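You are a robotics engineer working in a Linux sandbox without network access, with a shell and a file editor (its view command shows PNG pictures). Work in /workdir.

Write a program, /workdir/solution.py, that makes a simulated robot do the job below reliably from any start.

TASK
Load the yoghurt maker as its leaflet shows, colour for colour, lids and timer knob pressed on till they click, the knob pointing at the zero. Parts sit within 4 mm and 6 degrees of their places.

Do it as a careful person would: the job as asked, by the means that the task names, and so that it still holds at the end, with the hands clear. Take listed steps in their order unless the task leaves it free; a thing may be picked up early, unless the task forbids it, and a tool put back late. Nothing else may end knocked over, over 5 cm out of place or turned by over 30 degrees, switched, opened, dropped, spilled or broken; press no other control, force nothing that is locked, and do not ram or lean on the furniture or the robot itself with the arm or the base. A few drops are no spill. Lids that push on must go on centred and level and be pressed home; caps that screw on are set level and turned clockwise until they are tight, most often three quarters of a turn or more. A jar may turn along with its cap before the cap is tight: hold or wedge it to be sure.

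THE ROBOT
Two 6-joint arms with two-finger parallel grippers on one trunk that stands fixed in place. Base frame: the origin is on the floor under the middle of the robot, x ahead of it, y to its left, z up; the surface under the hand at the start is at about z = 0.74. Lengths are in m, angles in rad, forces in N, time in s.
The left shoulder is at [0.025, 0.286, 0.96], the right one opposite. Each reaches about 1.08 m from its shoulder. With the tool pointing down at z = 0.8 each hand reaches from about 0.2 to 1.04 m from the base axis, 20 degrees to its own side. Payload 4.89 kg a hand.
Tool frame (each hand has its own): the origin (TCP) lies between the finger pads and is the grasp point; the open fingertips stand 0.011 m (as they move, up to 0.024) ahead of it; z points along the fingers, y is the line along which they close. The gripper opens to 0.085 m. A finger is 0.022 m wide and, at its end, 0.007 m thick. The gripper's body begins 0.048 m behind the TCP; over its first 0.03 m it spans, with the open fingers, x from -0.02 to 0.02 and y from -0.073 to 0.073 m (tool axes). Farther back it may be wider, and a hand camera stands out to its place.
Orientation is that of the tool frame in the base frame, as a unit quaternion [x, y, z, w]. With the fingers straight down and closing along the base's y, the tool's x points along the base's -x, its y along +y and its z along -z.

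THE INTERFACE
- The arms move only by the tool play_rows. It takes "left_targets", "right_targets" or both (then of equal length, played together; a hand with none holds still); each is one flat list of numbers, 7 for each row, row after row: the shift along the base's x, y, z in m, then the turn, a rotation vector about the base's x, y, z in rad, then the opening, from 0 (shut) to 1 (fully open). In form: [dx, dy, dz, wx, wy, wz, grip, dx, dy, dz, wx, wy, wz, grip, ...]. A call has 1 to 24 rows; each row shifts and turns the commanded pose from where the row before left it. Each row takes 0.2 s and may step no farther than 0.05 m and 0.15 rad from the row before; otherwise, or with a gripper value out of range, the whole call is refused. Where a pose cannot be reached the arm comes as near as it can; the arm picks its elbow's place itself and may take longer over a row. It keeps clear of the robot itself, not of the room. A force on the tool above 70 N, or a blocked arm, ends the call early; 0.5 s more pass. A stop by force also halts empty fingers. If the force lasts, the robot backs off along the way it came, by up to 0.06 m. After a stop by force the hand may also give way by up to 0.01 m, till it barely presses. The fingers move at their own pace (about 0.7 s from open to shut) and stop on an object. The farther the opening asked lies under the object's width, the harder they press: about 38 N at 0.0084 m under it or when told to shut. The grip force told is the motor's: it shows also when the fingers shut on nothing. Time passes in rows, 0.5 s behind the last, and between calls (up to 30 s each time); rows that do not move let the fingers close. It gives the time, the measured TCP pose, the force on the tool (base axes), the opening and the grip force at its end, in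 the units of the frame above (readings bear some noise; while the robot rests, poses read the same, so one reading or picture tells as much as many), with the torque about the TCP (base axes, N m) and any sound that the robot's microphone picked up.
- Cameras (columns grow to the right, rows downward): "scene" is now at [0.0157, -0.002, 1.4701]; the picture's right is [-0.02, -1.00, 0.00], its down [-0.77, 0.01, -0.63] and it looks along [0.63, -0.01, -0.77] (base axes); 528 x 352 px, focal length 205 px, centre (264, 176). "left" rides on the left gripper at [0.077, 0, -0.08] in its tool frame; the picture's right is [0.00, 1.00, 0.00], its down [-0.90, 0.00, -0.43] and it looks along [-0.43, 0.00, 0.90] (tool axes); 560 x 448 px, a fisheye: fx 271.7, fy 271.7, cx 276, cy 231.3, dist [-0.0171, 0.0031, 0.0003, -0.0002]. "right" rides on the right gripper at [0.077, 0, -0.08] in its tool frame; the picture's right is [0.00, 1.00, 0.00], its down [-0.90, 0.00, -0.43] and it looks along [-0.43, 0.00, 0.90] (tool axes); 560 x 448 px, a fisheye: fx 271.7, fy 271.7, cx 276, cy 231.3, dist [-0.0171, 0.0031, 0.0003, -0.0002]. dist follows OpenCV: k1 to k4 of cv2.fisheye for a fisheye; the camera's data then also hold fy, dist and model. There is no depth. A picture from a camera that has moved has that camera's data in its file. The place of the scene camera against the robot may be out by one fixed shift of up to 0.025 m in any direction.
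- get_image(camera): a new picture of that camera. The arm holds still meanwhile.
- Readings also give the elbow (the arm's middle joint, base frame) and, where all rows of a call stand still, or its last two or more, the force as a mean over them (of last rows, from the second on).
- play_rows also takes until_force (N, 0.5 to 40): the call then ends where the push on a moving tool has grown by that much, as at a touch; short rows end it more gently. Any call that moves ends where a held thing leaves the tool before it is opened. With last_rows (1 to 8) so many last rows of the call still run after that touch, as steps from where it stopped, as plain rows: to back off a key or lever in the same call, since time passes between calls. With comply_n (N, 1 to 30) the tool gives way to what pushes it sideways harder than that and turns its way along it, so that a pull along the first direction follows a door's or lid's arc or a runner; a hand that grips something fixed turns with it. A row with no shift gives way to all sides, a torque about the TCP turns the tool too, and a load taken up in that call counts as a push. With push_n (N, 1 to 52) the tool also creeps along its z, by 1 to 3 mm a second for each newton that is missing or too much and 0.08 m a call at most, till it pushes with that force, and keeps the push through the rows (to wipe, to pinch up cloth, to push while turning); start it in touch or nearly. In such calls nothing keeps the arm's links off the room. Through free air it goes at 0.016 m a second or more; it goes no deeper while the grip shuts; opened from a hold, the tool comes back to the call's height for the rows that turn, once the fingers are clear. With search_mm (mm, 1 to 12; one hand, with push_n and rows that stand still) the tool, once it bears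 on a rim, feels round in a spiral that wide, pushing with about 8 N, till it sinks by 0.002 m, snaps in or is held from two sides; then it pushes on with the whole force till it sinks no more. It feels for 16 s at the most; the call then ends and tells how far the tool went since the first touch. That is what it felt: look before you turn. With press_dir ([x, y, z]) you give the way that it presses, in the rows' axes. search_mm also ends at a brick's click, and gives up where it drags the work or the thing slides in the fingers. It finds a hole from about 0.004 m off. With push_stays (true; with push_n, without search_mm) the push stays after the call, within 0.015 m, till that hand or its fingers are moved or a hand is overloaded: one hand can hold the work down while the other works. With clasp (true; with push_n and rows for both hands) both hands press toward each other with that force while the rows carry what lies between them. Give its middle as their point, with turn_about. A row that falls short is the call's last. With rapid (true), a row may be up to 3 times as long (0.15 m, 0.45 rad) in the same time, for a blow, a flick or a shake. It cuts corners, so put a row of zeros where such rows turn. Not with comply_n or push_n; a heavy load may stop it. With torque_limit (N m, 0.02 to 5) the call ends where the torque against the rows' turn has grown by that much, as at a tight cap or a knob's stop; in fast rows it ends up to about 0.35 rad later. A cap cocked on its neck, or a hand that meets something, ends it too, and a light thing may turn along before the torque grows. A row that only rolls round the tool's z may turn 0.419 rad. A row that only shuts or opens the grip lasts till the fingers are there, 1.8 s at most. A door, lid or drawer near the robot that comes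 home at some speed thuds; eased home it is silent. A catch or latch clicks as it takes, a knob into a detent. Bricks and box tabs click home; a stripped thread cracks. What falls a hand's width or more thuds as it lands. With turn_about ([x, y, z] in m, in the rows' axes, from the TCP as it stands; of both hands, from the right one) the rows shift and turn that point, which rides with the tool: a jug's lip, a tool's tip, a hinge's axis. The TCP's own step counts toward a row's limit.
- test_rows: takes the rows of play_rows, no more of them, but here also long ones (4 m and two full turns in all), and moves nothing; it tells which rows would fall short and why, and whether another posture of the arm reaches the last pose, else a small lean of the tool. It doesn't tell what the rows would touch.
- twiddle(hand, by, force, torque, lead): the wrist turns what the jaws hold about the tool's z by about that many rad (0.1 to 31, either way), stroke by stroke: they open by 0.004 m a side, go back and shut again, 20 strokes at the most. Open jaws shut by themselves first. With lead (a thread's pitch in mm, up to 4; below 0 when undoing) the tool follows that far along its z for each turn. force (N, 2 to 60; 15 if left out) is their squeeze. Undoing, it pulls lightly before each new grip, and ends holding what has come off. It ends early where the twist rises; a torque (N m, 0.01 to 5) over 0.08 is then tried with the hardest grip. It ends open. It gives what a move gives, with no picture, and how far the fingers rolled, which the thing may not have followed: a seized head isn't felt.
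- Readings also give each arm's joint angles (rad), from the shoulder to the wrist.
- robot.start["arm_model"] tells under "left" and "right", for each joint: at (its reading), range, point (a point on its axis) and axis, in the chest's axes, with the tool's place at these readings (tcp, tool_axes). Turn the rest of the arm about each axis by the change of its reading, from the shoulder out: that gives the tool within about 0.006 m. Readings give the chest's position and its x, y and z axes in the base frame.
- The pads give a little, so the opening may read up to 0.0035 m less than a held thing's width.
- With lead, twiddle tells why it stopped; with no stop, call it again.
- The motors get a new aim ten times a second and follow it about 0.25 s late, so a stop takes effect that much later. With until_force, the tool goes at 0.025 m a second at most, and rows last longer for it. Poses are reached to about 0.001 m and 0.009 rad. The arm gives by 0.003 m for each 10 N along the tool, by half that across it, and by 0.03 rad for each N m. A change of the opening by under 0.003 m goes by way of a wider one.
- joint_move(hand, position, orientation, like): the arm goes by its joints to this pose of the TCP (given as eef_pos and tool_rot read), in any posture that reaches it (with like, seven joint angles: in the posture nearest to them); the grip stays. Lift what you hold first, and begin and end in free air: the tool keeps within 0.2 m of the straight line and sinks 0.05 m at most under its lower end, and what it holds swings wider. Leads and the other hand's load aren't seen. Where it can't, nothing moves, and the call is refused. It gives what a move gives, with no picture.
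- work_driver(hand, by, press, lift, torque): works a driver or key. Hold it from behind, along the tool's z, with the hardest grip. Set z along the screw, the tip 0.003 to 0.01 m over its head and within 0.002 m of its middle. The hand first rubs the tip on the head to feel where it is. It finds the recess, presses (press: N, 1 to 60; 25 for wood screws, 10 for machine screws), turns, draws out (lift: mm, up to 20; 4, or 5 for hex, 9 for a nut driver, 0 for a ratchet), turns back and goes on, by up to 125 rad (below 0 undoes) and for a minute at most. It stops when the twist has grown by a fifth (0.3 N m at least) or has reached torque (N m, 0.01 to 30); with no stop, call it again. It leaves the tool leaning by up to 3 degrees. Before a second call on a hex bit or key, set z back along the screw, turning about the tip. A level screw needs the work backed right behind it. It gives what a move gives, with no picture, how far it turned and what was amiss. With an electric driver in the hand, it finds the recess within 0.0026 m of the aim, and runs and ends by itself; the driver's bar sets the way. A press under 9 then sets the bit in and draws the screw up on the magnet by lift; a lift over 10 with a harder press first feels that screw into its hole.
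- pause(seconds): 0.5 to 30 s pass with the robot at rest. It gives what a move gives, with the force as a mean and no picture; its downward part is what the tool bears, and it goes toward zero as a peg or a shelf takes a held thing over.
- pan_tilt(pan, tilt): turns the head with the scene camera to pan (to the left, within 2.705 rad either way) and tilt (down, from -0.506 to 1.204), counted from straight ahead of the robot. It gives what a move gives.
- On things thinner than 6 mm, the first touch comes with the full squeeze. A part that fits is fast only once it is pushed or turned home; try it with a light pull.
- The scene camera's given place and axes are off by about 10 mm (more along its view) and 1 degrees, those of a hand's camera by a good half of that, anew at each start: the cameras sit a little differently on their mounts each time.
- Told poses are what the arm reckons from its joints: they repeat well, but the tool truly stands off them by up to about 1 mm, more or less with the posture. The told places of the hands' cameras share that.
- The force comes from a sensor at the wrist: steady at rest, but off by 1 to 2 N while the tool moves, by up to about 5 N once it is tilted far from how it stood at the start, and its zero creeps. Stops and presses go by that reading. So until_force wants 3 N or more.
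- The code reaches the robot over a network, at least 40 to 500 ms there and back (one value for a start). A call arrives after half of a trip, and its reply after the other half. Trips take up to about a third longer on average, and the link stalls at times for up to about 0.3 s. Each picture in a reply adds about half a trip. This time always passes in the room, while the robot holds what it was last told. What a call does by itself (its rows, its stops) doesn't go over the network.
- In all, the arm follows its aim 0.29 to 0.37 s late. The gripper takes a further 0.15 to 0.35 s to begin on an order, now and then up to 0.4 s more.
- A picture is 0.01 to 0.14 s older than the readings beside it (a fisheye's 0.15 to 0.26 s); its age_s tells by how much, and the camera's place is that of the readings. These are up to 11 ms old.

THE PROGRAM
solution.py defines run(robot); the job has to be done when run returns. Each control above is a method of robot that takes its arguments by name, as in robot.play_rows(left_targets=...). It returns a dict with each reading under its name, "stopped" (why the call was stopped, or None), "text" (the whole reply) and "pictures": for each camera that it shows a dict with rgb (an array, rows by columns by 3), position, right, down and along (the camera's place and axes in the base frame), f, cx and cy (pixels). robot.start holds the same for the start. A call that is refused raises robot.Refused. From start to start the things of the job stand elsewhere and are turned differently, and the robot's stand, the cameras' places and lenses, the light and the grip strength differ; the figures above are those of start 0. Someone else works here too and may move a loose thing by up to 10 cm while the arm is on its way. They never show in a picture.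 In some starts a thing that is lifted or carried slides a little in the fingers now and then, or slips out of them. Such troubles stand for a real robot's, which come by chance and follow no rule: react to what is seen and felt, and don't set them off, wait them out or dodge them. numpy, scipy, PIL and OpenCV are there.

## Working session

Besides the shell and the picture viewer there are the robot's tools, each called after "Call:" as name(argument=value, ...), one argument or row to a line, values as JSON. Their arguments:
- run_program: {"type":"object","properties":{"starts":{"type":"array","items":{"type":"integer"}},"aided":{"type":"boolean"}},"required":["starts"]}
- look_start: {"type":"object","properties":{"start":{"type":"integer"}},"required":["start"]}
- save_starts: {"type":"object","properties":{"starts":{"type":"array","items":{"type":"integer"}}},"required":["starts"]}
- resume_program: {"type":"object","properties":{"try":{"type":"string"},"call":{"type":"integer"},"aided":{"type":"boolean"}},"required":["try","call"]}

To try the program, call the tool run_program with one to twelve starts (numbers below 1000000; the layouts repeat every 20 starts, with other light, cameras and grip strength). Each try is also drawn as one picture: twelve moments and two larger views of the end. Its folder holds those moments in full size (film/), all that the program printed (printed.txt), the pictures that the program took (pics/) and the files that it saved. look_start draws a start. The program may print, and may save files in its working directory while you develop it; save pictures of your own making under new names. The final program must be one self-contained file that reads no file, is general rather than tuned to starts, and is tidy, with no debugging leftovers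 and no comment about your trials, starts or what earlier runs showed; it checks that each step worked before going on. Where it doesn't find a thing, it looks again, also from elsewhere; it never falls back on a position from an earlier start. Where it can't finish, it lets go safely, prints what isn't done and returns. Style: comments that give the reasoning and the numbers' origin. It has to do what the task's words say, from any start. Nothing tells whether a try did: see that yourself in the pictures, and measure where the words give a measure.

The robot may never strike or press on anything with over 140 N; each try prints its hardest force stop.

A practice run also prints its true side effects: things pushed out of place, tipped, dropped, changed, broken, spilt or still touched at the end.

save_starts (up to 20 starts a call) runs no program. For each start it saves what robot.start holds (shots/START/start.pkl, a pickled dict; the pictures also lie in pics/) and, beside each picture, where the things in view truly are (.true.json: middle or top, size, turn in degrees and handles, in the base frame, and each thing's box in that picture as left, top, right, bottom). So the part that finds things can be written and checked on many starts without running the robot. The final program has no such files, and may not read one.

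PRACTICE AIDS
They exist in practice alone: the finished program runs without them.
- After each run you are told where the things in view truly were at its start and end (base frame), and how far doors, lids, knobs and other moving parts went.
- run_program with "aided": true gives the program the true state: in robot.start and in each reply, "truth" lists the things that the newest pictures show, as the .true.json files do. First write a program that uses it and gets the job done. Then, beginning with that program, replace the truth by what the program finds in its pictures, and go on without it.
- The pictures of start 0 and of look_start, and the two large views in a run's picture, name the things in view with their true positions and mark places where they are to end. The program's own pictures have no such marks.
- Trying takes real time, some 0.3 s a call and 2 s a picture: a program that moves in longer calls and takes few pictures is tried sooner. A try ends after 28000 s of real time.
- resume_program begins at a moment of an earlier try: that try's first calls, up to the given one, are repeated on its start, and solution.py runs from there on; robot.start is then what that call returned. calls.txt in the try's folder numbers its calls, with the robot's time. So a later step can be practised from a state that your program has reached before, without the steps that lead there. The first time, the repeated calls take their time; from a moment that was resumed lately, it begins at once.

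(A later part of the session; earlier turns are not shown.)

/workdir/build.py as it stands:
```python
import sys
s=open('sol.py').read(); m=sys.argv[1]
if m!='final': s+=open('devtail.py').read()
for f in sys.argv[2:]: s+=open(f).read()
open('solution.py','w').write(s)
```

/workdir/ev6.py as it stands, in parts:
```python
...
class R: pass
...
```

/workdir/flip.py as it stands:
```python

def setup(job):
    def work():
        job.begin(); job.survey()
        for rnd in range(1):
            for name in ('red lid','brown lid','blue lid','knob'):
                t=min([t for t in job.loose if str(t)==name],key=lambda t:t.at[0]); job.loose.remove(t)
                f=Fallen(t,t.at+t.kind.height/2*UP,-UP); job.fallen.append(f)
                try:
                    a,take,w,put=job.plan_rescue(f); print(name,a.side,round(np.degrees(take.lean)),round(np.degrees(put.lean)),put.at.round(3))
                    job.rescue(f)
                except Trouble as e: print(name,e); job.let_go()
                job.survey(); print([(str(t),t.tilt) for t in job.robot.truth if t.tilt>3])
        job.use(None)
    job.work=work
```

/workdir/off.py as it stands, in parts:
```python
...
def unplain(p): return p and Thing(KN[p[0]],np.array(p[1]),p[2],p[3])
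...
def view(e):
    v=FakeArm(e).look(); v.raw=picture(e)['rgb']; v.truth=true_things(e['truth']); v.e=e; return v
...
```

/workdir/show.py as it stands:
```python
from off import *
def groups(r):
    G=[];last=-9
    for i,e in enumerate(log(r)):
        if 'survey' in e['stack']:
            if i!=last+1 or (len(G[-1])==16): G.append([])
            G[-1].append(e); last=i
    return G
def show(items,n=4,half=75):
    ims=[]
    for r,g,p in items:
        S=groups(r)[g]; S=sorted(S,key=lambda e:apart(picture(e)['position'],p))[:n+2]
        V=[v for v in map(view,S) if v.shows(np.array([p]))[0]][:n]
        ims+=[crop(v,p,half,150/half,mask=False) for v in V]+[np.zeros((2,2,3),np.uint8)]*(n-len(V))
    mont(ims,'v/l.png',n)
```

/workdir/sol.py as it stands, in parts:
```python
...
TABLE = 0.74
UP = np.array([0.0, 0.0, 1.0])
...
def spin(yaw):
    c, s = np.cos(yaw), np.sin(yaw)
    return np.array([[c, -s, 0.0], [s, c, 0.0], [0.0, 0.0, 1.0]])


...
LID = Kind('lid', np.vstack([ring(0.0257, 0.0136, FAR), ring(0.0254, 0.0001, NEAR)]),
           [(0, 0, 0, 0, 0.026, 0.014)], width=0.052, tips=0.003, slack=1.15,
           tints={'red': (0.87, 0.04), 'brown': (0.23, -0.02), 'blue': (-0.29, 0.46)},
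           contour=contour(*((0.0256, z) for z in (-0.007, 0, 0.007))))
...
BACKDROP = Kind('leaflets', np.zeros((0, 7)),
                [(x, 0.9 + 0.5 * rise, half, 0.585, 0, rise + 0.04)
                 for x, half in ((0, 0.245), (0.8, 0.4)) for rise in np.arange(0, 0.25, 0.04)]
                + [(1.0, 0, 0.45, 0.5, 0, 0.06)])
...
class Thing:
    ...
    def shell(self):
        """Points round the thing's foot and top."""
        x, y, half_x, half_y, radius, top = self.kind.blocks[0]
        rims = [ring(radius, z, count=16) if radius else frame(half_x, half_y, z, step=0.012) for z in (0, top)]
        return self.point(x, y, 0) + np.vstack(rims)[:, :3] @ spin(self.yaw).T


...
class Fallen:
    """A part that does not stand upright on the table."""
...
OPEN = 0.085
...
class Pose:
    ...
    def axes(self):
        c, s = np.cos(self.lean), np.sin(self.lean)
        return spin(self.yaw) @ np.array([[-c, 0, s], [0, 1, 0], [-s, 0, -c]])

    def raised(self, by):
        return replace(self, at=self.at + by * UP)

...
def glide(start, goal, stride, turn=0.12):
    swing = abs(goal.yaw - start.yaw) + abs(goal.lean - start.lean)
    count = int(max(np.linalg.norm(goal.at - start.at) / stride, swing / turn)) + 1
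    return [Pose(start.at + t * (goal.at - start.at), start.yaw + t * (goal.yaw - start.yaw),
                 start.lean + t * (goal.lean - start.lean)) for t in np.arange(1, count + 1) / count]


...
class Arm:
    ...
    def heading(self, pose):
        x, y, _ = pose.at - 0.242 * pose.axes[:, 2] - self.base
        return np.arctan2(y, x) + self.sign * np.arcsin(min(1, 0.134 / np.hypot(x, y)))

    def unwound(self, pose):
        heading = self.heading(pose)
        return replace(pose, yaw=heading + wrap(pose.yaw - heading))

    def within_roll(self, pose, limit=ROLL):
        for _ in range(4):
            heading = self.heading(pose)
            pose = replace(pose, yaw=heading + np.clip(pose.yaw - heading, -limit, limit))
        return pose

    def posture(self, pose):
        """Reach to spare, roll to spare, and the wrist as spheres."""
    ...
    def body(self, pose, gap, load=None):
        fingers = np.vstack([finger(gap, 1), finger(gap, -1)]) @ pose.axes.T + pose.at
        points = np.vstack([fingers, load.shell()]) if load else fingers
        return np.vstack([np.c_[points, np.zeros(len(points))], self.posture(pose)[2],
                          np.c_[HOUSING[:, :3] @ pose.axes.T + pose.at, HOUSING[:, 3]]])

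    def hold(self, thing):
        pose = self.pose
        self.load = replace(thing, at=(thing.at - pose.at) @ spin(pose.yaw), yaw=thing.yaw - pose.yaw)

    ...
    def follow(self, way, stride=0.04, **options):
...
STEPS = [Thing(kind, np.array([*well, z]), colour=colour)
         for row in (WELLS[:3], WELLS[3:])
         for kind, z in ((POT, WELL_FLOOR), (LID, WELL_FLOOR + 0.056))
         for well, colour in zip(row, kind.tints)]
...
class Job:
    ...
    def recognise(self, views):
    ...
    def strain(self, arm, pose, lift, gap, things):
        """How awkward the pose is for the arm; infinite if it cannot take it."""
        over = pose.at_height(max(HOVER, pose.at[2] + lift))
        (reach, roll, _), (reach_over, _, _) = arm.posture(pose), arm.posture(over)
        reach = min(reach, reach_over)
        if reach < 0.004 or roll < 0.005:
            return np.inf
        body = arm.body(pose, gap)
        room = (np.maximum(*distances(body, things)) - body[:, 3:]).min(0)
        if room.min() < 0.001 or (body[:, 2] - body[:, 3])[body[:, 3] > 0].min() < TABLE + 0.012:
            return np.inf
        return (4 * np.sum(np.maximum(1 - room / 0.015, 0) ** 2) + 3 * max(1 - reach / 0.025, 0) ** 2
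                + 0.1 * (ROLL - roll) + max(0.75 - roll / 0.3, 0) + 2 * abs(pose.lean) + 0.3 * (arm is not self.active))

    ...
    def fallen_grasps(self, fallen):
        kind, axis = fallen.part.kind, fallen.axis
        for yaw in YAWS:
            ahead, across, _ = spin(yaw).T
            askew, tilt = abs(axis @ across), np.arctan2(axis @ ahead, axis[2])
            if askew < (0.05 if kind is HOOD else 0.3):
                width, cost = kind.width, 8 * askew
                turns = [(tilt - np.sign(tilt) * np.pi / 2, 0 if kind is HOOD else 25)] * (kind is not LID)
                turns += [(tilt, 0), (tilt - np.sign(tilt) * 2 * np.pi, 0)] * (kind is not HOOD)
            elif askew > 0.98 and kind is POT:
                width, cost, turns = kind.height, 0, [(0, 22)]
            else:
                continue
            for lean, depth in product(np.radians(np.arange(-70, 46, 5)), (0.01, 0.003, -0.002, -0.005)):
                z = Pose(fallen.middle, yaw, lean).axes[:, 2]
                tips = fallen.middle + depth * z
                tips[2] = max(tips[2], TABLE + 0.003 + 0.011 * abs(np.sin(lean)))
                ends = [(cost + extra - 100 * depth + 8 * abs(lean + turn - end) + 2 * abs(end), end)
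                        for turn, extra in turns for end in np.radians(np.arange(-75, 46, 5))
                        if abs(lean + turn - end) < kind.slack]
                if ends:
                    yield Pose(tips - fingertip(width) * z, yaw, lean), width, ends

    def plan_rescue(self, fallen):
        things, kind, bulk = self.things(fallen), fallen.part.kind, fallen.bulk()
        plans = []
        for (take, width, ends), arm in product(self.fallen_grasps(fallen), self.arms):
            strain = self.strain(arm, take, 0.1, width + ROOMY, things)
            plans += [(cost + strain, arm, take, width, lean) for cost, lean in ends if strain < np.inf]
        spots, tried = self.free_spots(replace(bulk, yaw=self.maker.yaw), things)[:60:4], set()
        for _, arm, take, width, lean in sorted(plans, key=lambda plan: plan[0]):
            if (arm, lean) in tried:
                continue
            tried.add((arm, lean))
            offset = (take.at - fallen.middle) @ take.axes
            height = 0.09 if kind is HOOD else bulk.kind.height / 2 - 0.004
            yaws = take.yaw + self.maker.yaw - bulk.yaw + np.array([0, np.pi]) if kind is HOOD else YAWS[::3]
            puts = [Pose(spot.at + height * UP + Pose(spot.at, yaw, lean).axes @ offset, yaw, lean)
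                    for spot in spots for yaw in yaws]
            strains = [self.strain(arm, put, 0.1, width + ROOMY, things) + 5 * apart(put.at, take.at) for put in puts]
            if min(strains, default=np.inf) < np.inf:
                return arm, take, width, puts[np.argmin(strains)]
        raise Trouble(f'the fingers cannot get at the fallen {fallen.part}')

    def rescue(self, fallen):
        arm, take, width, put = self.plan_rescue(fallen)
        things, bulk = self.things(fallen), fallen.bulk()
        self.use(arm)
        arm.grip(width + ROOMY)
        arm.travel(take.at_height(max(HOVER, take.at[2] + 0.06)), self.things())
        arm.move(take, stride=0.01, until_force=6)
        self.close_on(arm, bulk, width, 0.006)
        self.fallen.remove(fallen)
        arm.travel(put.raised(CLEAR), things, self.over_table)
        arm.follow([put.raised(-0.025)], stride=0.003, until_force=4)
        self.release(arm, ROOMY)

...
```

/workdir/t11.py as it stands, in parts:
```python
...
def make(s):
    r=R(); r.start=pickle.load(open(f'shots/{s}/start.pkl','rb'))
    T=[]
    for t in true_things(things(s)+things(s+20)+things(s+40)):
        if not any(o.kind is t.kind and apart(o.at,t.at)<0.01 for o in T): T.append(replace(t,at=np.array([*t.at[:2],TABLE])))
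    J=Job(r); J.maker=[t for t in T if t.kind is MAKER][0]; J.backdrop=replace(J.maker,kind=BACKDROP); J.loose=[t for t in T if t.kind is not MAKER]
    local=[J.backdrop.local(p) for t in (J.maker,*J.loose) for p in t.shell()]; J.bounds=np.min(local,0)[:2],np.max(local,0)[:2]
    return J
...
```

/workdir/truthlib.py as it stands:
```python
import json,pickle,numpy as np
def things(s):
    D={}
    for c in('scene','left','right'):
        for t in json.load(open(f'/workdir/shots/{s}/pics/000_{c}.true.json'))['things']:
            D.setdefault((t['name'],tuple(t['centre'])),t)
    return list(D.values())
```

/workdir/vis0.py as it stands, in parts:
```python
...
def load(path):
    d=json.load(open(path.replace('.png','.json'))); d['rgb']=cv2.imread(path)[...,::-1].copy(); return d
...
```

View /workdir/v/l.png

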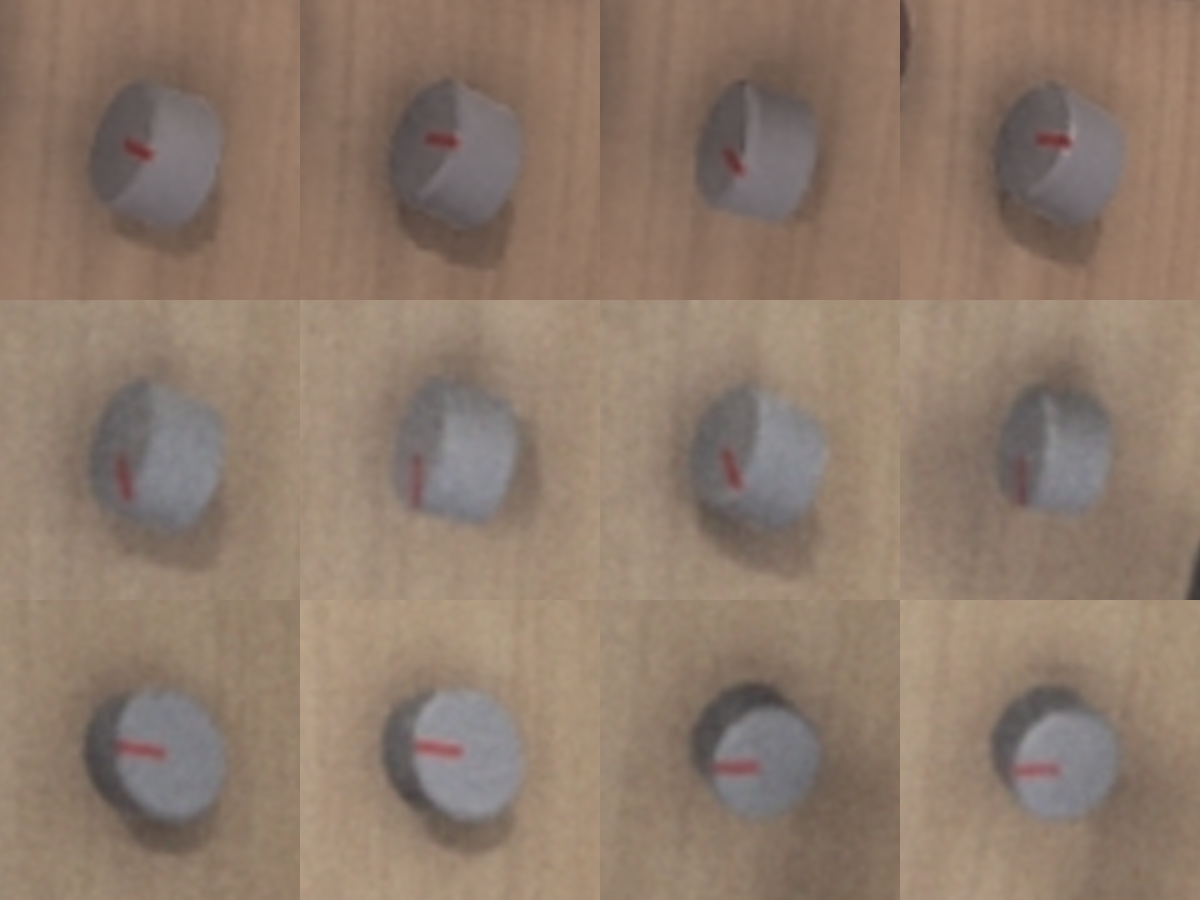

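```bash
cd /workdir && python3 - <<'E'
s=open('sol.py').read()
def rep(a,b,n=1):
    global s
    assert s.count(a)==n,(a,s.count(a)); s=s.replace(a,b)
rep('''    def hold(self, thing):''','''    def headroom(self, pose):
        """How far the hand may sink before its housing or wrist comes within 12 mm of the table."""
        z, radius = self.body(pose, OPEN)[:, 2:].T
        return (z - radius)[radius > 0].min() - TABLE - 0.012

    def hold(self, thing):''')
rep('''(body[:, 2] - body[:, 3])[body[:, 3] > 0].min() < TABLE + 0.012:''','''arm.headroom(pose) < 0:''')
rep('''for end in np.radians(np.arange(-75, 46, 5))''','''for end in np.radians(np.arange(-70, 56, 5))''')
rep('''            strains = [self.strain(arm, put, 0.1''','''            puts = [put.raised(np.clip(0.001 - arm.headroom(put), 0, 0.025)) for put in puts]
            strains = [self.strain(arm, put, 0.1''')
rep('''        arm.follow([put.raised(-0.025)], stride''','''        arm.follow([put.raised(-min(0.025, arm.headroom(put)))], stride''')
open('sol.py','w').write(s)
s=open('flip.py').read()
rep("('red lid','brown lid','blue lid','knob')","('red lid','brown lid','blue lid','knob','knob')")
rep('''                t=min([t for t in job.loose if str(t)==name],key=lambda t:t.at[0]); job.loose.remove(t)
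                f=Fallen(t,t.at+t.kind.height/2*UP,-UP); job.fallen.append(f)
''','''                if job.fallen and name=='knob': f=job.fallen[0]; job.fallen[0]=f=replace(f,axis=-f.axis)
                else:
                    t=min([t for t in job.loose if str(t)==name],key=lambda t:t.at[0]); job.loose.remove(t)
                    f=Fallen(t,t.at+t.kind.height/2*UP,-UP); job.fallen.append(f)
''')
open('flip.py','w').write(s)
E
cat > t12.py <<'E'
from t11 import *
for s in (11,12,7):
    J=make(s)
    for st in STEPS[:3]:
        J.loose.remove(next(t for t in J.loose if str(t)==str(st))); J.done.append(st)
    for t in [t for t in J.loose if t.kind is LID][:6]:
        J.loose.remove(t); f=Fallen(t,t.at+0.007*UP,-UP); J.fallen=[f]; t0=time.time()
        try:
            a,take,w,put=J.plan_rescue(f); print(s,t,a.side,round(np.degrees(take.lean)),round(np.degrees(put.lean)),put.at.round(3),round(time.time()-t0))
        except Trouble as e: print(s,e,t.at,round(time.time()-t0))
        J.loose.append(t)
E
python3 t12.py; python3 build.py log flip.py
```

```text
11 red lid right 45 -70 [ 0.81  -0.131  0.784] 1
11 brown lid right 45 -70 [ 0.937 -0.171  0.784] 1
11 blue lid right 45 -70 [ 0.782 -0.185  0.784] 1
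11 red lid right 45 -70 [ 0.867 -0.242  0.784] 1
11 brown lid right 45 -70 [ 0.81  -0.129  0.784] 1
11 blue lid right 45 -70 [ 0.975 -0.128  0.784] 1
12 red lid right 45 -70 [ 0.849 -0.131  0.784] 1
12 brown lid right 45 -70 [ 0.807 -0.23   0.784] 1
12 blue lid right 45 -70 [ 0.665 -0.286  0.784] 1
12 red lid right 45 -70 [ 0.769 -0.327  0.784] 1
12 brown lid right 45 -70 [ 0.711 -0.258  0.784] 1
12 blue lid right 45 -70 [ 0.849 -0.046  0.784] 1
7 red lid right 45 -70 [ 0.943 -0.042  0.784] 1
7 brown lid right 45 -70 [ 0.952 -0.169  0.784] 1
7 blue lid right 45 -70 [ 0.788 -0.255  0.784] 1
7 red lid right 45 -70 [ 0.858 -0.297  0.784] 1
7 brown lid right 45 -70 [ 0.966 -0.183  0.784] 1
7 blue lid right 45 -70 [ 0.966 -0.183  0.784] 1
```

Call:
run_program(
  starts=[33,34],
  aided=true,
)

```text
start 33: the program ran to its end; ended at 411 s after 139 calls; force stops 1, the hardest at 379 N; side effects: yog jar1 is still touched; picture: runs/019_start33/film.png
truly, at the start (base frame, m): pink yoghurt pot middle [0.35, 0.065, 0.773], turned 92.0 degrees; brown yoghurt pot middle [0.413, 0.006, 0.773], turned -116.0 degrees; white yoghurt pot middle [0.584, 0.304, 0.773], turned 104.0 degrees; pink yoghurt pot middle [0.567, 0.163, 0.773], turned -40.0 degrees; brown yoghurt pot middle [0.653, 0.244, 0.773], turned -80.0 degrees; white yoghurt pot middle [0.457, 0.094, 0.773], turned 79.0 degrees; clear hood middle [0.764, 0.1, 0.79], turned 135.0 degrees; red pot lid middle [0.822, -0.122, 0.747], turned 134.0 degrees; brown pot lid middle [0.859, -0.262, 0.747], turned 166.0 degrees; blue pot lid middle [0.682, -0.262, 0.747], turned 144.0 degrees; red pot lid middle [0.75, -0.339, 0.747], turned 71.0 degrees; brown pot lid middle [0.755, -0.194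, 0.747], turned -114.0 degrees; blue pot lid middle [0.935, -0.115, 0.747], turned -85.0 degrees; timer knob middle [0.862, -0.07, 0.749], turned -120.0 degrees; pizza box lid flap middle [0.925, -0.337, 0.741], turned to 0.0 degrees (shut 90.0, open 0.0); pizza box left lid wing middle [0.926, -0.491, 0.741], turned to 0.0 degrees (shut 90.0, open 0.0)
truly, at the end (base frame, m): pink yoghurt pot middle [0.35, 0.065, 0.773], turned 92.0 degrees; brown yoghurt pot middle [0.416, 0.014, 0.773], turned -114.0 degrees; white yoghurt pot middle [0.584, 0.304, 0.773], turned 104.0 degrees; pink yoghurt pot middle [0.567, 0.163, 0.773], turned -40.0 degrees; brown yoghurt pot middle [0.653, 0.244, 0.773], turned -80.0 degrees; white yoghurt pot middle [0.457, 0.094, 0.773], turned 79.0 degrees; clear hood middle [0.764, 0.1, 0.79], turned 135.0 degrees; red pot lid middle [0.822, -0.122, 0.747], turned 134.0 degrees; brown pot lid middle [0.859, -0.262, 0.747], turned 166.0 degrees; blue pot lid middle [0.471, 0.01, 0.757], turned -97.0 degrees; red pot lid middle [0.484, 0.178, 0.747], turned -161.0 degrees; brown pot lid middle [0.761, -0.217, 0.747], turned -53.0 degrees; blue pot lid middle [0.935, -0.115, 0.747], turned -85.0 degrees; timer knob middle [0.862, -0.07, 0.749], turned -120.0 degrees; yoghurt maker middle [0.6, -0.064, 0.761], turned -45.0 degrees
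truly, parts that move: pizza box lid flap turns from 90 (shut) to 0 (open) degrees: 0 at the start, 0 to 0 on the way, 0 at the end; pizza box left lid wing turns from 90 (shut) to 0 (open) degrees: 0 at the start, 0 to 0 on the way, 0 at the end; pizza box right lid wing turns from 90 (shut) to 0 (open) degrees: 0 at the start, 0 to 0 on the way, 0 at the end
red lid left 45 -70 [0.488 0.169 0.784]
[('red lid', 180)]
brown lid right 45 -70 [ 0.753 -0.209  0.784]
[('red lid', 180), ('brown lid', 180)]
blue lid left 45 -70 [ 0.674 -0.228  0.784]
**options):
       ~~~~~~~~~^^^^^^^^^^^^^^^^^^^^^^^^^^^^^^^^^^^
  File "solution.py", line 572, in play
    raise Trouble(f'a move of the {self.side} hand was refused: {refusal}') from refusal
<run_path>.Trouble: a move of the left hand was refused: row 1 steps farther than a row can; nothing moved

done 0 calls 138 pics 39 fails 0 wall 189 cpu 30

start 34: the program ran to its end; ended at 316 s after 106 calls; force stops 1, the hardest at 367 N; side effects: yog base is still touched; picture: runs/019_start34/film.png
truly, at the start (base frame, m): pink yoghurt pot middle [0.304, 0.13, 0.773], turned -126.0 degrees; brown yoghurt pot middle [0.362, 0.062, 0.773], turned 48.0 degrees; white yoghurt pot middle [0.472, 0.261, 0.773], turned -66.0 degrees; pink yoghurt pot middle [0.622, 0.243, 0.773], turned 153.0 degrees; brown yoghurt pot middle [0.546, 0.343, 0.773], turned 147.0 degrees; white yoghurt pot middle [0.441, 0.132, 0.773], turned -32.0 degrees; clear hood middle [0.77, 0.155, 0.79], turned 134.0 degrees; red pot lid middle [0.827, -0.076, 0.747], turned -99.0 degrees; brown pot lid middle [0.9, -0.175, 0.747], turned -154.0 degrees; blue pot lid middle [0.673, -0.287, 0.747], turned 24.0 degrees; red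 pot lid middle [0.731, -0.113, 0.747], turned -39.0 degrees; brown pot lid middle [0.744, -0.216, 0.747], turned 144.0 degrees; blue pot lid middle [0.918, 0.062, 0.747], turned 156.0 degrees; timer knob middle [0.875, -0.01, 0.749], turned -161.0 degrees; yoghurt maker middle [0.6, 0.006, 0.761], turned -45.0 degrees; yoghurt maker leaflet middle [0.915, 0.322, 0.873], turned -45.0 degrees
truly, at the end (base frame, m): pink yoghurt pot middle [0.304, 0.13, 0.773], turned -126.0 degrees; brown yoghurt pot middle [0.362, 0.062, 0.773], turned 48.0 degrees; white yoghurt pot middle [0.472, 0.261, 0.773], turned -66.0 degrees; pink yoghurt pot middle [0.622, 0.243, 0.773], turned 153.0 degrees; brown yoghurt pot middle [0.546, 0.343, 0.773], turned 147.0 degrees; white yoghurt pot middle [0.441, 0.132, 0.773], turned -32.0 degrees; clear hood middle [0.77, 0.155, 0.79], turned 134.0 degrees; red pot lid middle [0.827, -0.076, 0.747], turned -99.0 degrees; brown pot lid middle [0.9, -0.175, 0.747], turned -154.0 degrees; blue pot lid middle [0.711, -0.282, 0.747], turned 13.0 degrees; red pot lid middle [0.747, -0.132, 0.747], turned -75.0 degrees; blue pot lid middle [0.918, 0.062, 0.747], turned 156.0 degrees; timer knob middle [0.875, -0.01, 0.749], turned -161.0 degrees; pizza box lid flap middle [0.925, -0.266, 0.741], turned to 0.0 degrees (shut 90.0, open 0.0); yoghurt maker middle [0.599, 0.007, 0.761], turned -44.0 degrees; pizza box left lid wing middle [0.926, -0.42, 0.741], turned to 0.0 degrees (shut 90.0, open 0.0)
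truly, parts that move: pizza box lid flap turns from 90 (shut) to 0 (open) degrees: 0 at the start, 0 to 0 on the way, 0 at the end; pizza box left lid wing turns from 90 (shut) to 0 (open) degrees: 0 at the start, 0 to 0 on the way, 0 at the end; pizza box right lid wing turns from 90 (shut) to 0 (open) degrees: 0 at the start, 0 to 0 on the way, 0 at the end
red lid right 45 -70 [ 0.738 -0.122  0.784]
[('red lid', 180)]
brown lid left 45 -70 [ 0.693 -0.217  0.784]
**options):
       ~~~~~~~~~^^^^^^^^^^^^^^^^^^^^^^^^^^^^^^^^^^^
  File "solution.py", line 572, in play
    raise Trouble(f'a move of the {self.side} hand was refused: {refusal}') from refusal
<run_path>.Trouble: a move of the left hand was refused: row 1 steps farther than a row can; nothing moved

done 0 calls 105 pics 31 fails 0 wall 137 cpu 24
```

```bash
cd /workdir && tail -9 runs/019_start33/trace.txt | cut -c1-420; echo; tail -9 runs/019_start34/trace.txt | cut -c1-420
```

```text
130 t=378 l travel/rescue/rescue rows=4 [] pos=[0.469, -0.0232, 0.8732] F=[-0.6, 3.2, -4.9] gap=0.0512 32.7  
131 t=384 l rescue/rescue/_run_code rows=24 [('until_force', 4)] pos=[0.4689, -0.0233, 0.8732] F=[-0.6, 2.6, -5.1] gap=0.0512 33.0  
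132 t=390 l rescue/rescue/_run_code rows=24 [('until_force', 4)] pos=[0.4689, -0.0233, 0.8732] F=[-0.7, 2.4, -5.2] gap=0.0512 32.8  
133 t=395 l rescue/rescue/_run_code rows=24 [('until_force', 4)] pos=[0.4689, -0.0233, 0.8732] F=[-0.3, 2.7, -5.6] gap=0.0512 33.3  
134 t=401 l rescue/rescue/_run_code rows=24 [('until_force', 4)] pos=[0.4689, -0.0233, 0.8732] F=[-0.5, 2.4, -5.6] gap=0.0512 32.9  
135 t=403 l rescue/rescue/_run_code rows=7 [('until_force', 4)] pos=[0.4689, -0.0233, 0.8732] F=[-0.4, 2.3, -5.4] gap=0.0512 32.3  
136 t=405 l grip/release/rescue rows=1 [] pos=[0.4689, -0.0233, 0.8731] F=[-0.2, 2.5, -5.4] gap=0.0652 0.1  
137 t=407 l release/rescue/rescue rows=4 [] pos=[0.4687, -0.0233, 0.9226] F=[-0.6, 2.3, -5.5] gap=0.0652 0.1  
138 t=409 l grip/survey/_run_code rows=1 [] pos=[0.5083, -0.0365, 0.8499] F=[81.3, 12.0, -26.0] gap=0.0644 0.1 stopped in row 1 (left hand): the force on the tool passed its limit at 379 N (the readings are from after the stop); the commanded pose is now the measured one 

97 t=290 l rescue/rescue/_run_code rows=14 [('until_force', 6)] pos=[0.7361, -0.2177, 0.7659] F=[1.2, 1.9, 1.0] gap=0.0666 0.0  
98 t=292 l grip/close_on/rescue rows=1 [] pos=[0.7361, -0.2177, 0.7658] F=[1.2, 1.9, 1.1] gap=0.0518 21.5  
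99 t=298 l travel/rescue/rescue rows=24 [] pos=[0.7267, -0.0977, 0.8221] F=[0.2, -0.5, -0.2] gap=0.0518 21.5  
100 t=304 l travel/rescue/rescue rows=24 [] pos=[0.7125, -0.0977, 0.8408] F=[1.8, 2.5, 1.4] gap=0.0518 21.6  
101 t=307 l travel/rescue/rescue rows=9 [] pos=[0.6931, -0.2176, 0.7976] F=[2.0, 3.5, 1.4] gap=0.0518 21.4  
102 t=309 l rescue/rescue/_run_code rows=6 [('until_force', 4)] pos=[0.6928, -0.2173, 0.7935] F=[2.4, 3.2, 1.8] gap=0.0518 21.5  
103 t=310 l grip/release/rescue rows=1 [] pos=[0.6927, -0.2173, 0.7935] F=[2.3, 2.4, 1.5] gap=0.0659 0.1  
104 t=313 l release/rescue/rescue rows=6 [] pos=[0.6929, -0.2173, 0.8902] F=[2.2, 2.5, 1.0] gap=0.0659 0.0  
105 t=314 l grip/survey/_run_code rows=1 [] pos=[0.7357, -0.1791, 0.7896] F=[32.1, 7.5, -15.2] gap=0.0733 0.1 stopped in row 1 (left hand): the force on the tool passed its limit at 367 N (the readings are from after the stop); the commanded pose is now the measured one 
```

View /workdir/runs/019_start34/film.png

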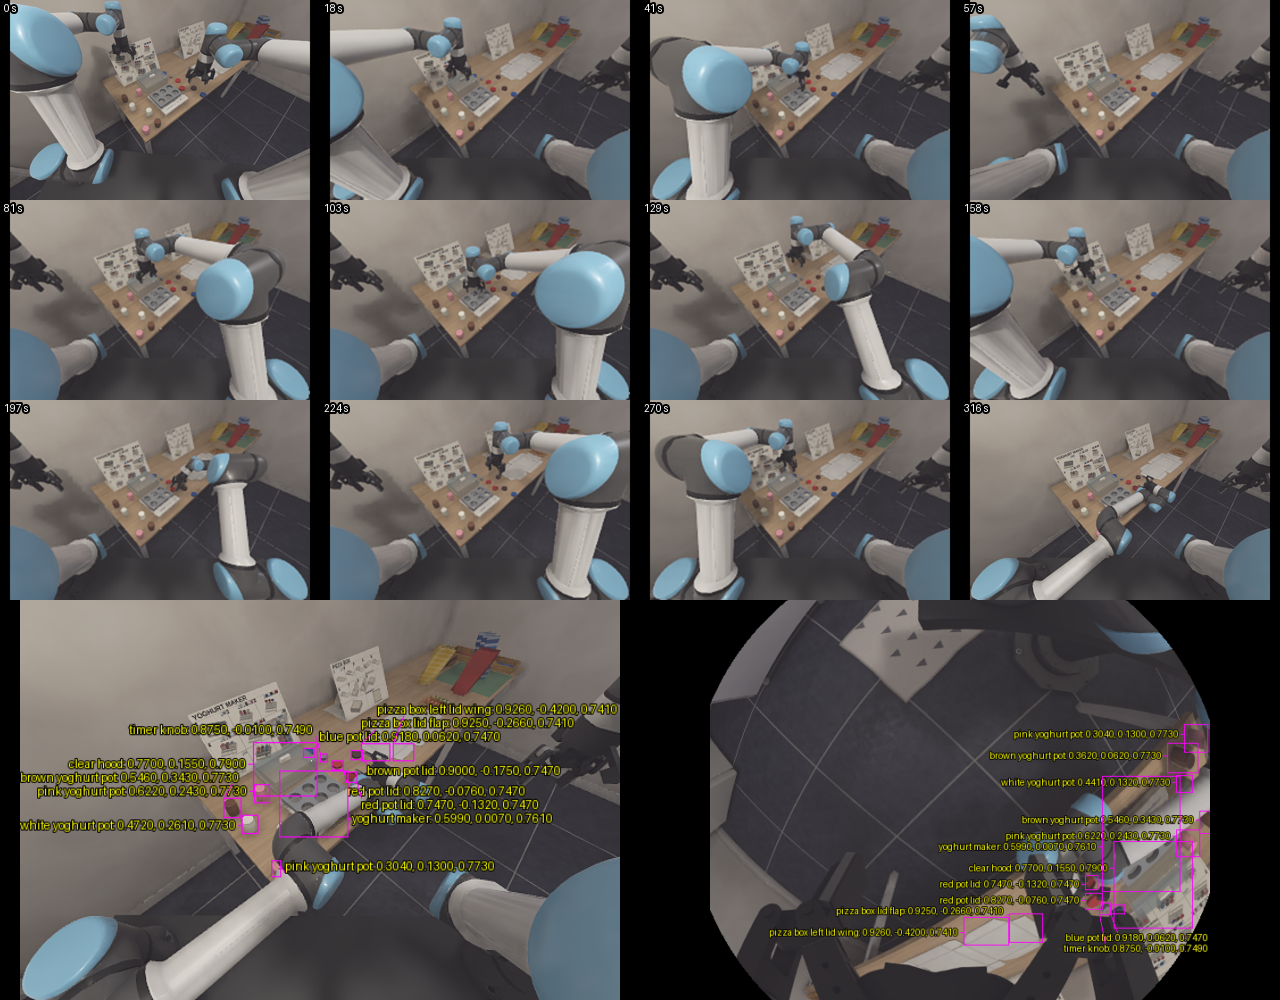

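```bash
cd /workdir && cat > t13.py <<'E'
from ev6 import *
for r,name in (('19.34','brown lid'),('19.33','blue lid'),('19.33','red lid'),('19.33','brown lid')):
    G=groups(r); g={('19.34','brown lid'):1,('19.33','blue lid'):2,('19.33','red lid'):0,('19.33','brown lid'):1}[r,name]
    S=G[g]
    rr=R(); rr.start=pickle.load(open(f'shots/{int(r.split(".")[1])%20}/start.pkl','rb'))
    j=Job(rr); j.maker=unplain(G[0][0]['maker']); j.backdrop=replace(j.maker,kind=BACKDROP); j.recognise([view(e) for e in G[0]])
    local=[j.backdrop.local(p) for t in (j.maker,*j.loose) for p in t.shell()]; j.bounds=np.min(local,0)[:2],np.max(local,0)[:2]
    j.recognise([view(e) for e in S]); j.active=j.left if S[-1]['cam']=='left' else j.right
    t=min([t for t in j.loose if str(t)==name],key=lambda t:t.at[0]); j.loose.remove(t); f=Fallen(t,t.at+0.007*UP,-UP); j.fallen=[f]
    a,take,w,put=j.plan_rescue(f); take,put=a.unwound(take),a.unwound(put); print(r,name,a.side,put.at.round(3))
    for p in [take]+glide(take,put,0.05,0.5):
        p=a.within_roll(p); h=a.heading(p); re,ro,sph=a.posture(p)
        print('  lean %.0f dyaw %.0f z.side %.2f reach %.3f bend'%(np.degrees(p.lean),np.degrees(p.yaw-h),p.axes[:,2]@spin(h)[:,1],re),sph[1,:3].round(2),'link',((sph[0,:3]-sph[1,:3])*10@spin(h)).round(2))
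E
python3 t13.py
```

```text
Traceback (most recent call last):
  File "/workdir/t13.py", line 4, in <module>
    S=G[g]
      ~^^^
IndexError: list index out of range
```

```bash
cd /workdir && sed -i 's/G=groups(r); g=/L=sum(groups(r),[]); G=[L[i:i+8] for i in range(0,len(L),8)]; g=/' t13.py && python3 t13.py; sed -n '/^12[5-9] /p' runs/019_start33/trace.txt | cut -c1-200
```

```text
19.34 brown lid left [ 0.693 -0.217  0.784]
  lean 45 dyaw 54 z.side 0.57 reach 0.072 bend [ 0.51 -0.19  0.89] link [0.86 0.   0.51]
  lean 34 dyaw 34 z.side 0.31 reach 0.091 bend [ 0.53 -0.15  0.92] link [0.88 0.   0.48]
  lean 22 dyaw 15 z.side 0.10 reach 0.082 bend [ 0.57 -0.13  0.96] link [0.93 0.   0.36]
  lean 11 dyaw -3 z.side -0.01 reach 0.049 bend [ 0.61 -0.13  0.99] link [0.98 0.   0.18]
  lean -1 dyaw -18 z.side 0.01 reach 0.004 bend [ 0.64 -0.16  1.02] link [ 1.   -0.   -0.02]
  lean -12 dyaw -32 z.side 0.12 reach -0.039 bend [ 0.65 -0.21  1.03] link [ 0.98  0.   -0.18]
  lean -24 dyaw -46 z.side 0.29 reach -0.067 bend [ 0.64 -0.25  1.03] link [ 0.95  0.   -0.3 ]
  lean -35 dyaw -58 z.side 0.49 reach -0.072 bend [ 0.61 -0.29  1.01] link [ 0.94 -0.   -0.35]
  lean -47 dyaw -71 z.side 0.69 reach -0.049 bend [ 0.55 -0.3   0.98] link [ 0.94 -0.   -0.33]
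  lean -58 dyaw -84 z.side 0.85 reach -0.003 bend [ 0.49 -0.29  0.92] link [ 0.99 -0.   -0.16]
  lean -70 dyaw -99 z.side 0.93 reach 0.040 bend [ 0.44 -0.26  0.83] link [0.92 0.   0.4 ]
19.33 blue lid left [ 0.674 -0.228  0.784]
  lean 45 dyaw 42 z.side 0.47 reach 0.103 bend [ 0.45 -0.19  0.88] link [0.8 0.  0.6]
  lean 34 dyaw 23 z.side 0.22 reach 0.112 bend [ 0.49 -0.16  0.92] link [ 0.85 -0.    0.52]
  lean 22 dyaw 6 z.side 0.04 reach 0.096 bend [ 0.53 -0.14  0.96] link [ 0.93 -0.    0.37]
  lean 11 dyaw -10 z.side -0.03 reach 0.059 bend [ 0.57 -0.16  0.99] link [0.98 0.   0.18]
  lean -1 dyaw -24 z.side 0.01 reach 0.013 bend [ 0.6  -0.19  1.02] link [ 1.    0.   -0.02]
  lean -12 dyaw -37 z.side 0.13 reach -0.028 bend [ 0.61 -0.23  1.03] link [ 0.98 -0.   -0.17]
  lean -24 dyaw -49 z.side 0.31 reach -0.055 bend [ 0.6  -0.27  1.03] link [ 0.96 -0.   -0.28]
  lean -35 dyaw -60 z.side 0.50 reach -0.060 bend [ 0.57 -0.3   1.01] link [ 0.94 -0.   -0.33]
  lean -47 dyaw -72 z.side 0.70 reach -0.040 bend [ 0.52 -0.31  0.98] link [ 0.95 -0.   -0.32]
  lean -58 dyaw -84 z.side 0.85 reach 0.002 bend [ 0.46 -0.3   0.93] link [ 0.99  0.   -0.16]
  lean -70 dyaw -98 z.side 0.93 reach 0.043 bend [ 0.42 -0.27  0.83] link [0.94 0.   0.34]
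19.33 red lid left [0.488 0.169 0.784]
  lean 45 dyaw 24 z.side 0.29 reach 0.024 bend [ 0.53 -0.23  0.87] link [ 0.74 -0.    0.67]
  lean 35 dyaw 34 z.side 0.33 reach 0.045 bend [ 0.52 -0.21  0.91] link [ 0.86 -0.    0.51]
  lean 26 dyaw 43 z.side 0.30 reach 0.061 bend [ 0.53 -0.19  0.95] link [ 0.94 -0.    0.33]
  lean 16 dyaw 51 z.side 0.22 reach 0.077 bend [ 0.54 -0.16  0.98] link [0.98 0.   0.18]
  lean 7 dyaw 59 z.side 0.10 reach 0.099 bend [ 0.55 -0.12  1.01] link [1.   0.   0.06]
  lean -3 dyaw 65 z.side -0.05 reach 0.129 bend [ 0.56 -0.07  1.02] link [ 1.   -0.   -0.02]
  lean -12 dyaw 71 z.side -0.20 reach 0.170 bend [ 0.57 -0.    1.02] link [ 1.   -0.   -0.07]
  lean -22 dyaw 75 z.side -0.36 reach 0.221 bend [0.56 0.07 1.01] link [ 0.99 -0.   -0.1 ]
  lean -32 dyaw 80 z.side -0.52 reach 0.282 bend [0.53 0.14 1.  ] link [ 0.99 -0.   -0.11]
  lean -41 dyaw 83 z.side -0.65 reach 0.266 bend [0.5  0.21 0.97] link [ 0.99 -0.   -0.11]
  lean -51 dyaw 86 z.side -0.77 reach 0.195 bend [0.45 0.27 0.94] link [ 1.   -0.   -0.09]
  lean -60 dyaw 88 z.side -0.87 reach 0.124 bend [0.39 0.33 0.91] link [ 1.    0.   -0.07]
  lean -70 dyaw 89 z.side -0.94 reach 0.060 bend [0.33 0.36 0.87] link [ 1.   -0.   -0.07]
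19.33 brown lid right [ 0.753 -0.209  0.784]
  lean 45 dyaw 77 z.side 0.69 reach 0.290 bend [ 0.6  -0.35  0.91] link [0.98 0.   0.22]
  lean 34 dyaw 58 z.side 0.47 reach 0.299 bend [ 0.58 -0.31  0.94] link [ 0.94 -0.    0.33]
  lean 22 dyaw 39 z.side 0.23 reach 0.283 bend [ 0.59 -0.27  0.96] link [ 0.95 -0.    0.3 ]
  lean 11 dyaw 21 z.side 0.07 reach 0.246 bend [ 0.61 -0.23  0.99] link [0.99 0.   0.17]
  lean -1 dyaw 5 z.side -0.00 reach 0.197 bend [ 0.66 -0.22  1.02] link [ 1.   -0.   -0.02]
  lean -12 dyaw -8 z.side 0.03 reach 0.148 bend [ 0.71 -0.22  1.03] link [ 0.98 -0.   -0.21]
  lean -24 dyaw -21 z.side 0.14 reach 0.108 bend [ 0.75 -0.24  1.04] link [ 0.92 -0.   -0.38]
  lean -35 dyaw -32 z.side 0.31 reach 0.086 bend [ 0.79 -0.28  1.03] link [ 0.86  0.   -0.52]
  lean -47 dyaw -43 z.side 0.49 reach 0.085 bend [ 0.8  -0.33  1.01] link [ 0.78 -0.   -0.62]
  lean -58 dyaw -53 z.side 0.68 reach 0.105 bend [ 0.78 -0.38  0.98] link [ 0.71  0.   -0.7 ]
  lean -70 dyaw -64 z.side 0.85 reach 0.141 bend [ 0.75 -0.42  0.94] link [ 0.64 -0.   -0.77]
125 t=361 l rescue/rescue/_run_code rows=14 [('until_force', 6)] pos=[0.675, -0.2625, 0.7662] F=[0.0, 2.1, -1.5] gap=0.0664 0.1  
126 t=363 l grip/close_on/rescue rows=1 [] pos=[0.675, -0.2625, 0.7663] F=[0.1, 2.2, -1.3] gap=0.0512 33.0  
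127 t=369 l travel/rescue/rescue rows=24 [] pos=[0.4669, -0.0216, 0.8507] F=[0.4, 1.2, -0.7] gap=0.0512 33.0  
128 t=374 l travel/rescue/rescue rows=24 [] pos=[0.4673, -0.0215, 0.8752] F=[-0.6, 0.9, -4.0] gap=0.0512 32.1  
129 t=377 l travel/rescue/rescue rows=24 [] pos=[0.4672, -0.0216, 0.8752] F=[-0.3, 2.3, -5.5] gap=0.0512 33.2  
```

```bash
cd /workdir && cat > solution.py <<'E'
def run(robot):
    s=robot.start
    for k in s:
        if k.startswith('left') and 'force' not in k: print(k,s[k])
    print(s['text'][:700])
    print(robot.test_rows(left_targets=[0.01,-0.01,0,0,0,0,0.7]*3)['text'][:900])
    print(robot.test_rows(left_targets=[0,0,0,0,0,0,0.7])['text'][:900])
E
```

```text
(no output)
```

Call:
resume_program(
  try="019_start33",
  call=137,
)

```text
start 33: the program ran to its end; ended at 407 s after 2 calls; force stops 0; side effects: none; picture: runs/020_start33/film.png
truly, at the start (base frame, m): pink yoghurt pot middle [0.35, 0.065, 0.773], turned 92.0 degrees; brown yoghurt pot middle [0.413, 0.006, 0.773], turned -116.0 degrees; white yoghurt pot middle [0.584, 0.304, 0.773], turned 104.0 degrees; pink yoghurt pot middle [0.567, 0.163, 0.773], turned -40.0 degrees; brown yoghurt pot middle [0.653, 0.244, 0.773], turned -80.0 degrees; white yoghurt pot middle [0.457, 0.094, 0.773], turned 79.0 degrees; clear hood middle [0.764, 0.1, 0.79], turned 135.0 degrees; red pot lid middle [0.822, -0.122, 0.747], turned 134.0 degrees; brown pot lid middle [0.859, -0.262, 0.747], turned 166.0 degrees; blue pot lid middle [0.682, -0.262, 0.747], turned 144.0 degrees; red pot lid middle [0.75, -0.339, 0.747], turned 71.0 degrees; brown pot lid middle [0.755, -0.194, 0.747], turned -114.0 degrees; blue pot lid middle [0.935, -0.115,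 0.747], turned -85.0 degrees; timer knob middle [0.862, -0.07, 0.749], turned -120.0 degrees; pizza box lid flap middle [0.925, -0.337, 0.741], turned to 0.0 degrees (shut 90.0, open 0.0); pizza box left lid wing middle [0.926, -0.491, 0.741], turned to 0.0 degrees (shut 90.0, open 0.0)
truly, at the end (base frame, m): pink yoghurt pot middle [0.35, 0.065, 0.773], turned 92.0 degrees; brown yoghurt pot middle [0.413, 0.006, 0.773], turned -116.0 degrees; white yoghurt pot middle [0.584, 0.304, 0.773], turned 104.0 degrees; pink yoghurt pot middle [0.567, 0.163, 0.773], turned -40.0 degrees; brown yoghurt pot middle [0.653, 0.244, 0.773], turned -80.0 degrees; white yoghurt pot middle [0.457, 0.094, 0.773], turned 79.0 degrees; clear hood middle [0.764, 0.1, 0.79], turned 135.0 degrees; red pot lid middle [0.822, -0.122, 0.747], turned 134.0 degrees; brown pot lid middle [0.859, -0.262, 0.747], turned 166.0 degrees; blue pot lid middle [0.465, -0.001, 0.761], turned -110.0 degrees; red pot lid middle [0.484, 0.178, 0.747], turned -161.0 degrees; brown pot lid middle [0.761, -0.217, 0.747], turned -53.0 degrees; blue pot lid middle [0.935, -0.115, 0.747], turned -85.0 degrees; timer knob middle [0.862, -0.07, 0.749], turned -120.0 degrees; yoghurt maker middle [0.6, -0.064, 0.761], turned -45.0 degrees
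truly, parts that move: pizza box lid flap turns from 90 (shut) to 0 (open) degrees: 0 at the start, 0 to 0 on the way, 0 at the end; pizza box left lid wing turns from 90 (shut) to 0 (open) degrees: 0 at the start, 0 to 0 on the way, 0 at the end; pizza box right lid wing turns from 90 (shut) to 0 (open) degrees: 0 at the start, 0 to 0 on the way, 0 at the end
left_eef_pos [0.4688, -0.0234, 0.9227]
left_tool_rot [0.799, 0.257, 0.517, -0.166]
left_wrist_torque [0.32, -0.64, -0.33]
left_finger_gap 0.0652
left_joint angles [0.97, 0.585, 0.0, 1.808, 2.349, 2.719, -1.52]
left_elbow [0.1869, 0.222, 1.3138]
left joints allow a turn about the tool's z of [0.0, -1.92]
time: 406.6
left_eef_pos: [0.4688, -0.0234, 0.9227]
left_tool_rot: [0.799, 0.257, 0.517, -0.166]
left_wrist_force: [-0.6, 2.3, -5.5]
left_wrist_torque: [0.32, -0.64, -0.33]
left_finger_gap: 0.0652
left_grasp_force: 0.0
left_joint angles: [0.97, 0.585, 0.0, 1.808, 2.349, 2.719, -1.52]
left_elbow: [0.1869, 0.222, 1.3138]
right_eef_pos: [0.3792, -0.5005, 1.1012]
right_tool_rot: [-0.001, 1.0, 0.001, 0.003]
right_wrist_force: [0.3, -0.6, -0.1]
right_wrist_torque: [0.07, 0.04, -0.02]
right_finger_gap: 0.0852
right_grasp_force: 0.1
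right_joint angles: [-0.67, -0.471, 0.0, 2.032, 1.566, 1.566, -0.672]
right_elbow: [-0.0871, -0.2941, 1.3389]
left joints allow a turn about the tool's z of: [0.0, -1.92
left hand would fall short: row 2, 3 (row 2: the arm would meet the robot's body; short by 0.004 m and 0.0 rad; no clear posture reaches the last pose from here; it does with the tool turned by [0.087, 0.07, 0.244] rad about the base axes)
every row is in reach
```

Call:
resume_program(
  try="019_start34",
  call=104,
)

```text
start 34: the program ran to its end; ended at 313 s after 2 calls; force stops 0; side effects: none; picture: runs/021_start34/film.png
truly, at the start (base frame, m): pink yoghurt pot middle [0.304, 0.13, 0.773], turned -126.0 degrees; brown yoghurt pot middle [0.362, 0.062, 0.773], turned 48.0 degrees; white yoghurt pot middle [0.472, 0.261, 0.773], turned -66.0 degrees; pink yoghurt pot middle [0.622, 0.243, 0.773], turned 153.0 degrees; brown yoghurt pot middle [0.546, 0.343, 0.773], turned 147.0 degrees; white yoghurt pot middle [0.441, 0.132, 0.773], turned -32.0 degrees; clear hood middle [0.77, 0.155, 0.79], turned 134.0 degrees; red pot lid middle [0.827, -0.076, 0.747], turned -99.0 degrees; brown pot lid middle [0.9, -0.175, 0.747], turned -154.0 degrees; blue pot lid middle [0.673, -0.287, 0.747], turned 24.0 degrees; red pot lid middle [0.731, -0.113, 0.747], turned -39.0 degrees; brown pot lid middle [0.744, -0.216, 0.747], turned 144.0 degrees; blue pot lid middle [0.918, 0.062, 0.747], turned 156.0 degrees; timer knob middle [0.875, -0.01, 0.749], turned -161.0 degrees; yoghurt maker middle [0.6, 0.006, 0.761], turned -45.0 degrees; yoghurt maker leaflet middle [0.915, 0.322, 0.873], turned -45.0 degrees
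truly, at the end (base frame, m): pink yoghurt pot middle [0.304, 0.13, 0.773], turned -126.0 degrees; brown yoghurt pot middle [0.362, 0.062, 0.773], turned 48.0 degrees; white yoghurt pot middle [0.472, 0.261, 0.773], turned -66.0 degrees; pink yoghurt pot middle [0.622, 0.243, 0.773], turned 153.0 degrees; brown yoghurt pot middle [0.546, 0.343, 0.773], turned 147.0 degrees; white yoghurt pot middle [0.441, 0.132, 0.773], turned -32.0 degrees; clear hood middle [0.77, 0.155, 0.79], turned 134.0 degrees; red pot lid middle [0.827, -0.076, 0.747], turned -99.0 degrees; brown pot lid middle [0.9, -0.175, 0.747], turned -154.0 degrees; blue pot lid middle [0.673, -0.287, 0.747], turned 24.0 degrees; red pot lid middle [0.747, -0.132, 0.747], turned -75.0 degrees; brown pot lid middle [0.683, -0.225, 0.747], turned -102.0 degrees; blue pot lid middle [0.918, 0.062, 0.747], turned 156.0 degrees; timer knob middle [0.875, -0.01, 0.749], turned -161.0 degrees; yoghurt maker middle [0.6, 0.006, 0.761], turned -45.0 degrees; pizza box lid flap middle [0.925, -0.266, 0.741], turned to 0.0 degrees (shut 90.0, open 0.0)
truly, parts that move: pizza box lid flap turns from 90 (shut) to 0 (open) degrees: 0 at the start, 0 to 0 on the way, 0 at the end; pizza box left lid wing turns from 90 (shut) to 0 (open) degrees: 0 at the start, 0 to 0 on the way, 0 at the end; pizza box right lid wing turns from 90 (shut) to 0 (open) degrees: 0 at the start, 0 to 0 on the way, 0 at the end
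left_eef_pos [0.6929, -0.2172, 0.8901]
left_tool_rot [0.801, 0.273, 0.503, -0.173]
left_wrist_torque [-0.33, 0.12, -0.12]
left_finger_gap 0.0659
left_joint angles [0.883, 1.281, 0.0, 0.527, 1.864, 2.691, -1.637]
left_elbow [0.313, 0.1009, 1.081]
left joints allow a turn about the tool's z of [0.0, -2.094]
time: 312.7
left_eef_pos: [0.6929, -0.2172, 0.8901]
left_tool_rot: [0.801, 0.273, 0.503, -0.173]
left_wrist_force: [2.2, 2.5, 1.0]
left_wrist_torque: [-0.33, 0.12, -0.12]
left_finger_gap: 0.0659
left_grasp_force: 0.2
left_joint angles: [0.883, 1.281, 0.0, 0.527, 1.864, 2.691, -1.637]
left_elbow: [0.313, 0.1009, 1.081]
right_eef_pos: [0.3785, -0.501, 1.0979]
right_tool_rot: [0.003, 1.0, 0.001, 0.001]
right_wrist_force: [-0.1, -0.2, 0.2]
right_wrist_torque: [0.02, -0.02, 0.0]
right_finger_gap: 0.0848
right_grasp_force: 0.1
right_joint angles: [-0.672, -0.469, 0.0, 2.039, 1.569, 1.567, -0.665]
right_elbow: [-0.086, -0.295, 1.3389]
left joints allow a turn about the tool's z of: [0.0, -2.094]
ch
left hand would fall short: row 3 (row 3: joint 3 at its end (1 is at the shoulder); short by 0.013 m and 0.0 rad; no clear posture reaches the last pose from here; it does with the tool turned by [-0.175, -0.14, -0.471] rad about the base axes)
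every row is in reach
```

```bash
cd /workdir && cat > solution.py <<'E'
def run(robot):
    r=robot.test_rows(left_targets=[0,0,0,0,0,0,1.0]); print(r.keys()); print(r['text'][:900])
    r=robot.test_rows(left_targets=[0,0,0.05,0,0,0,1.0]); print(r['text'][:900])
    r=robot.test_rows(left_targets=[0,0,0,0,0,0,1.0]*3); print(r['text'][:900])
E
```

```text
(no output)
```

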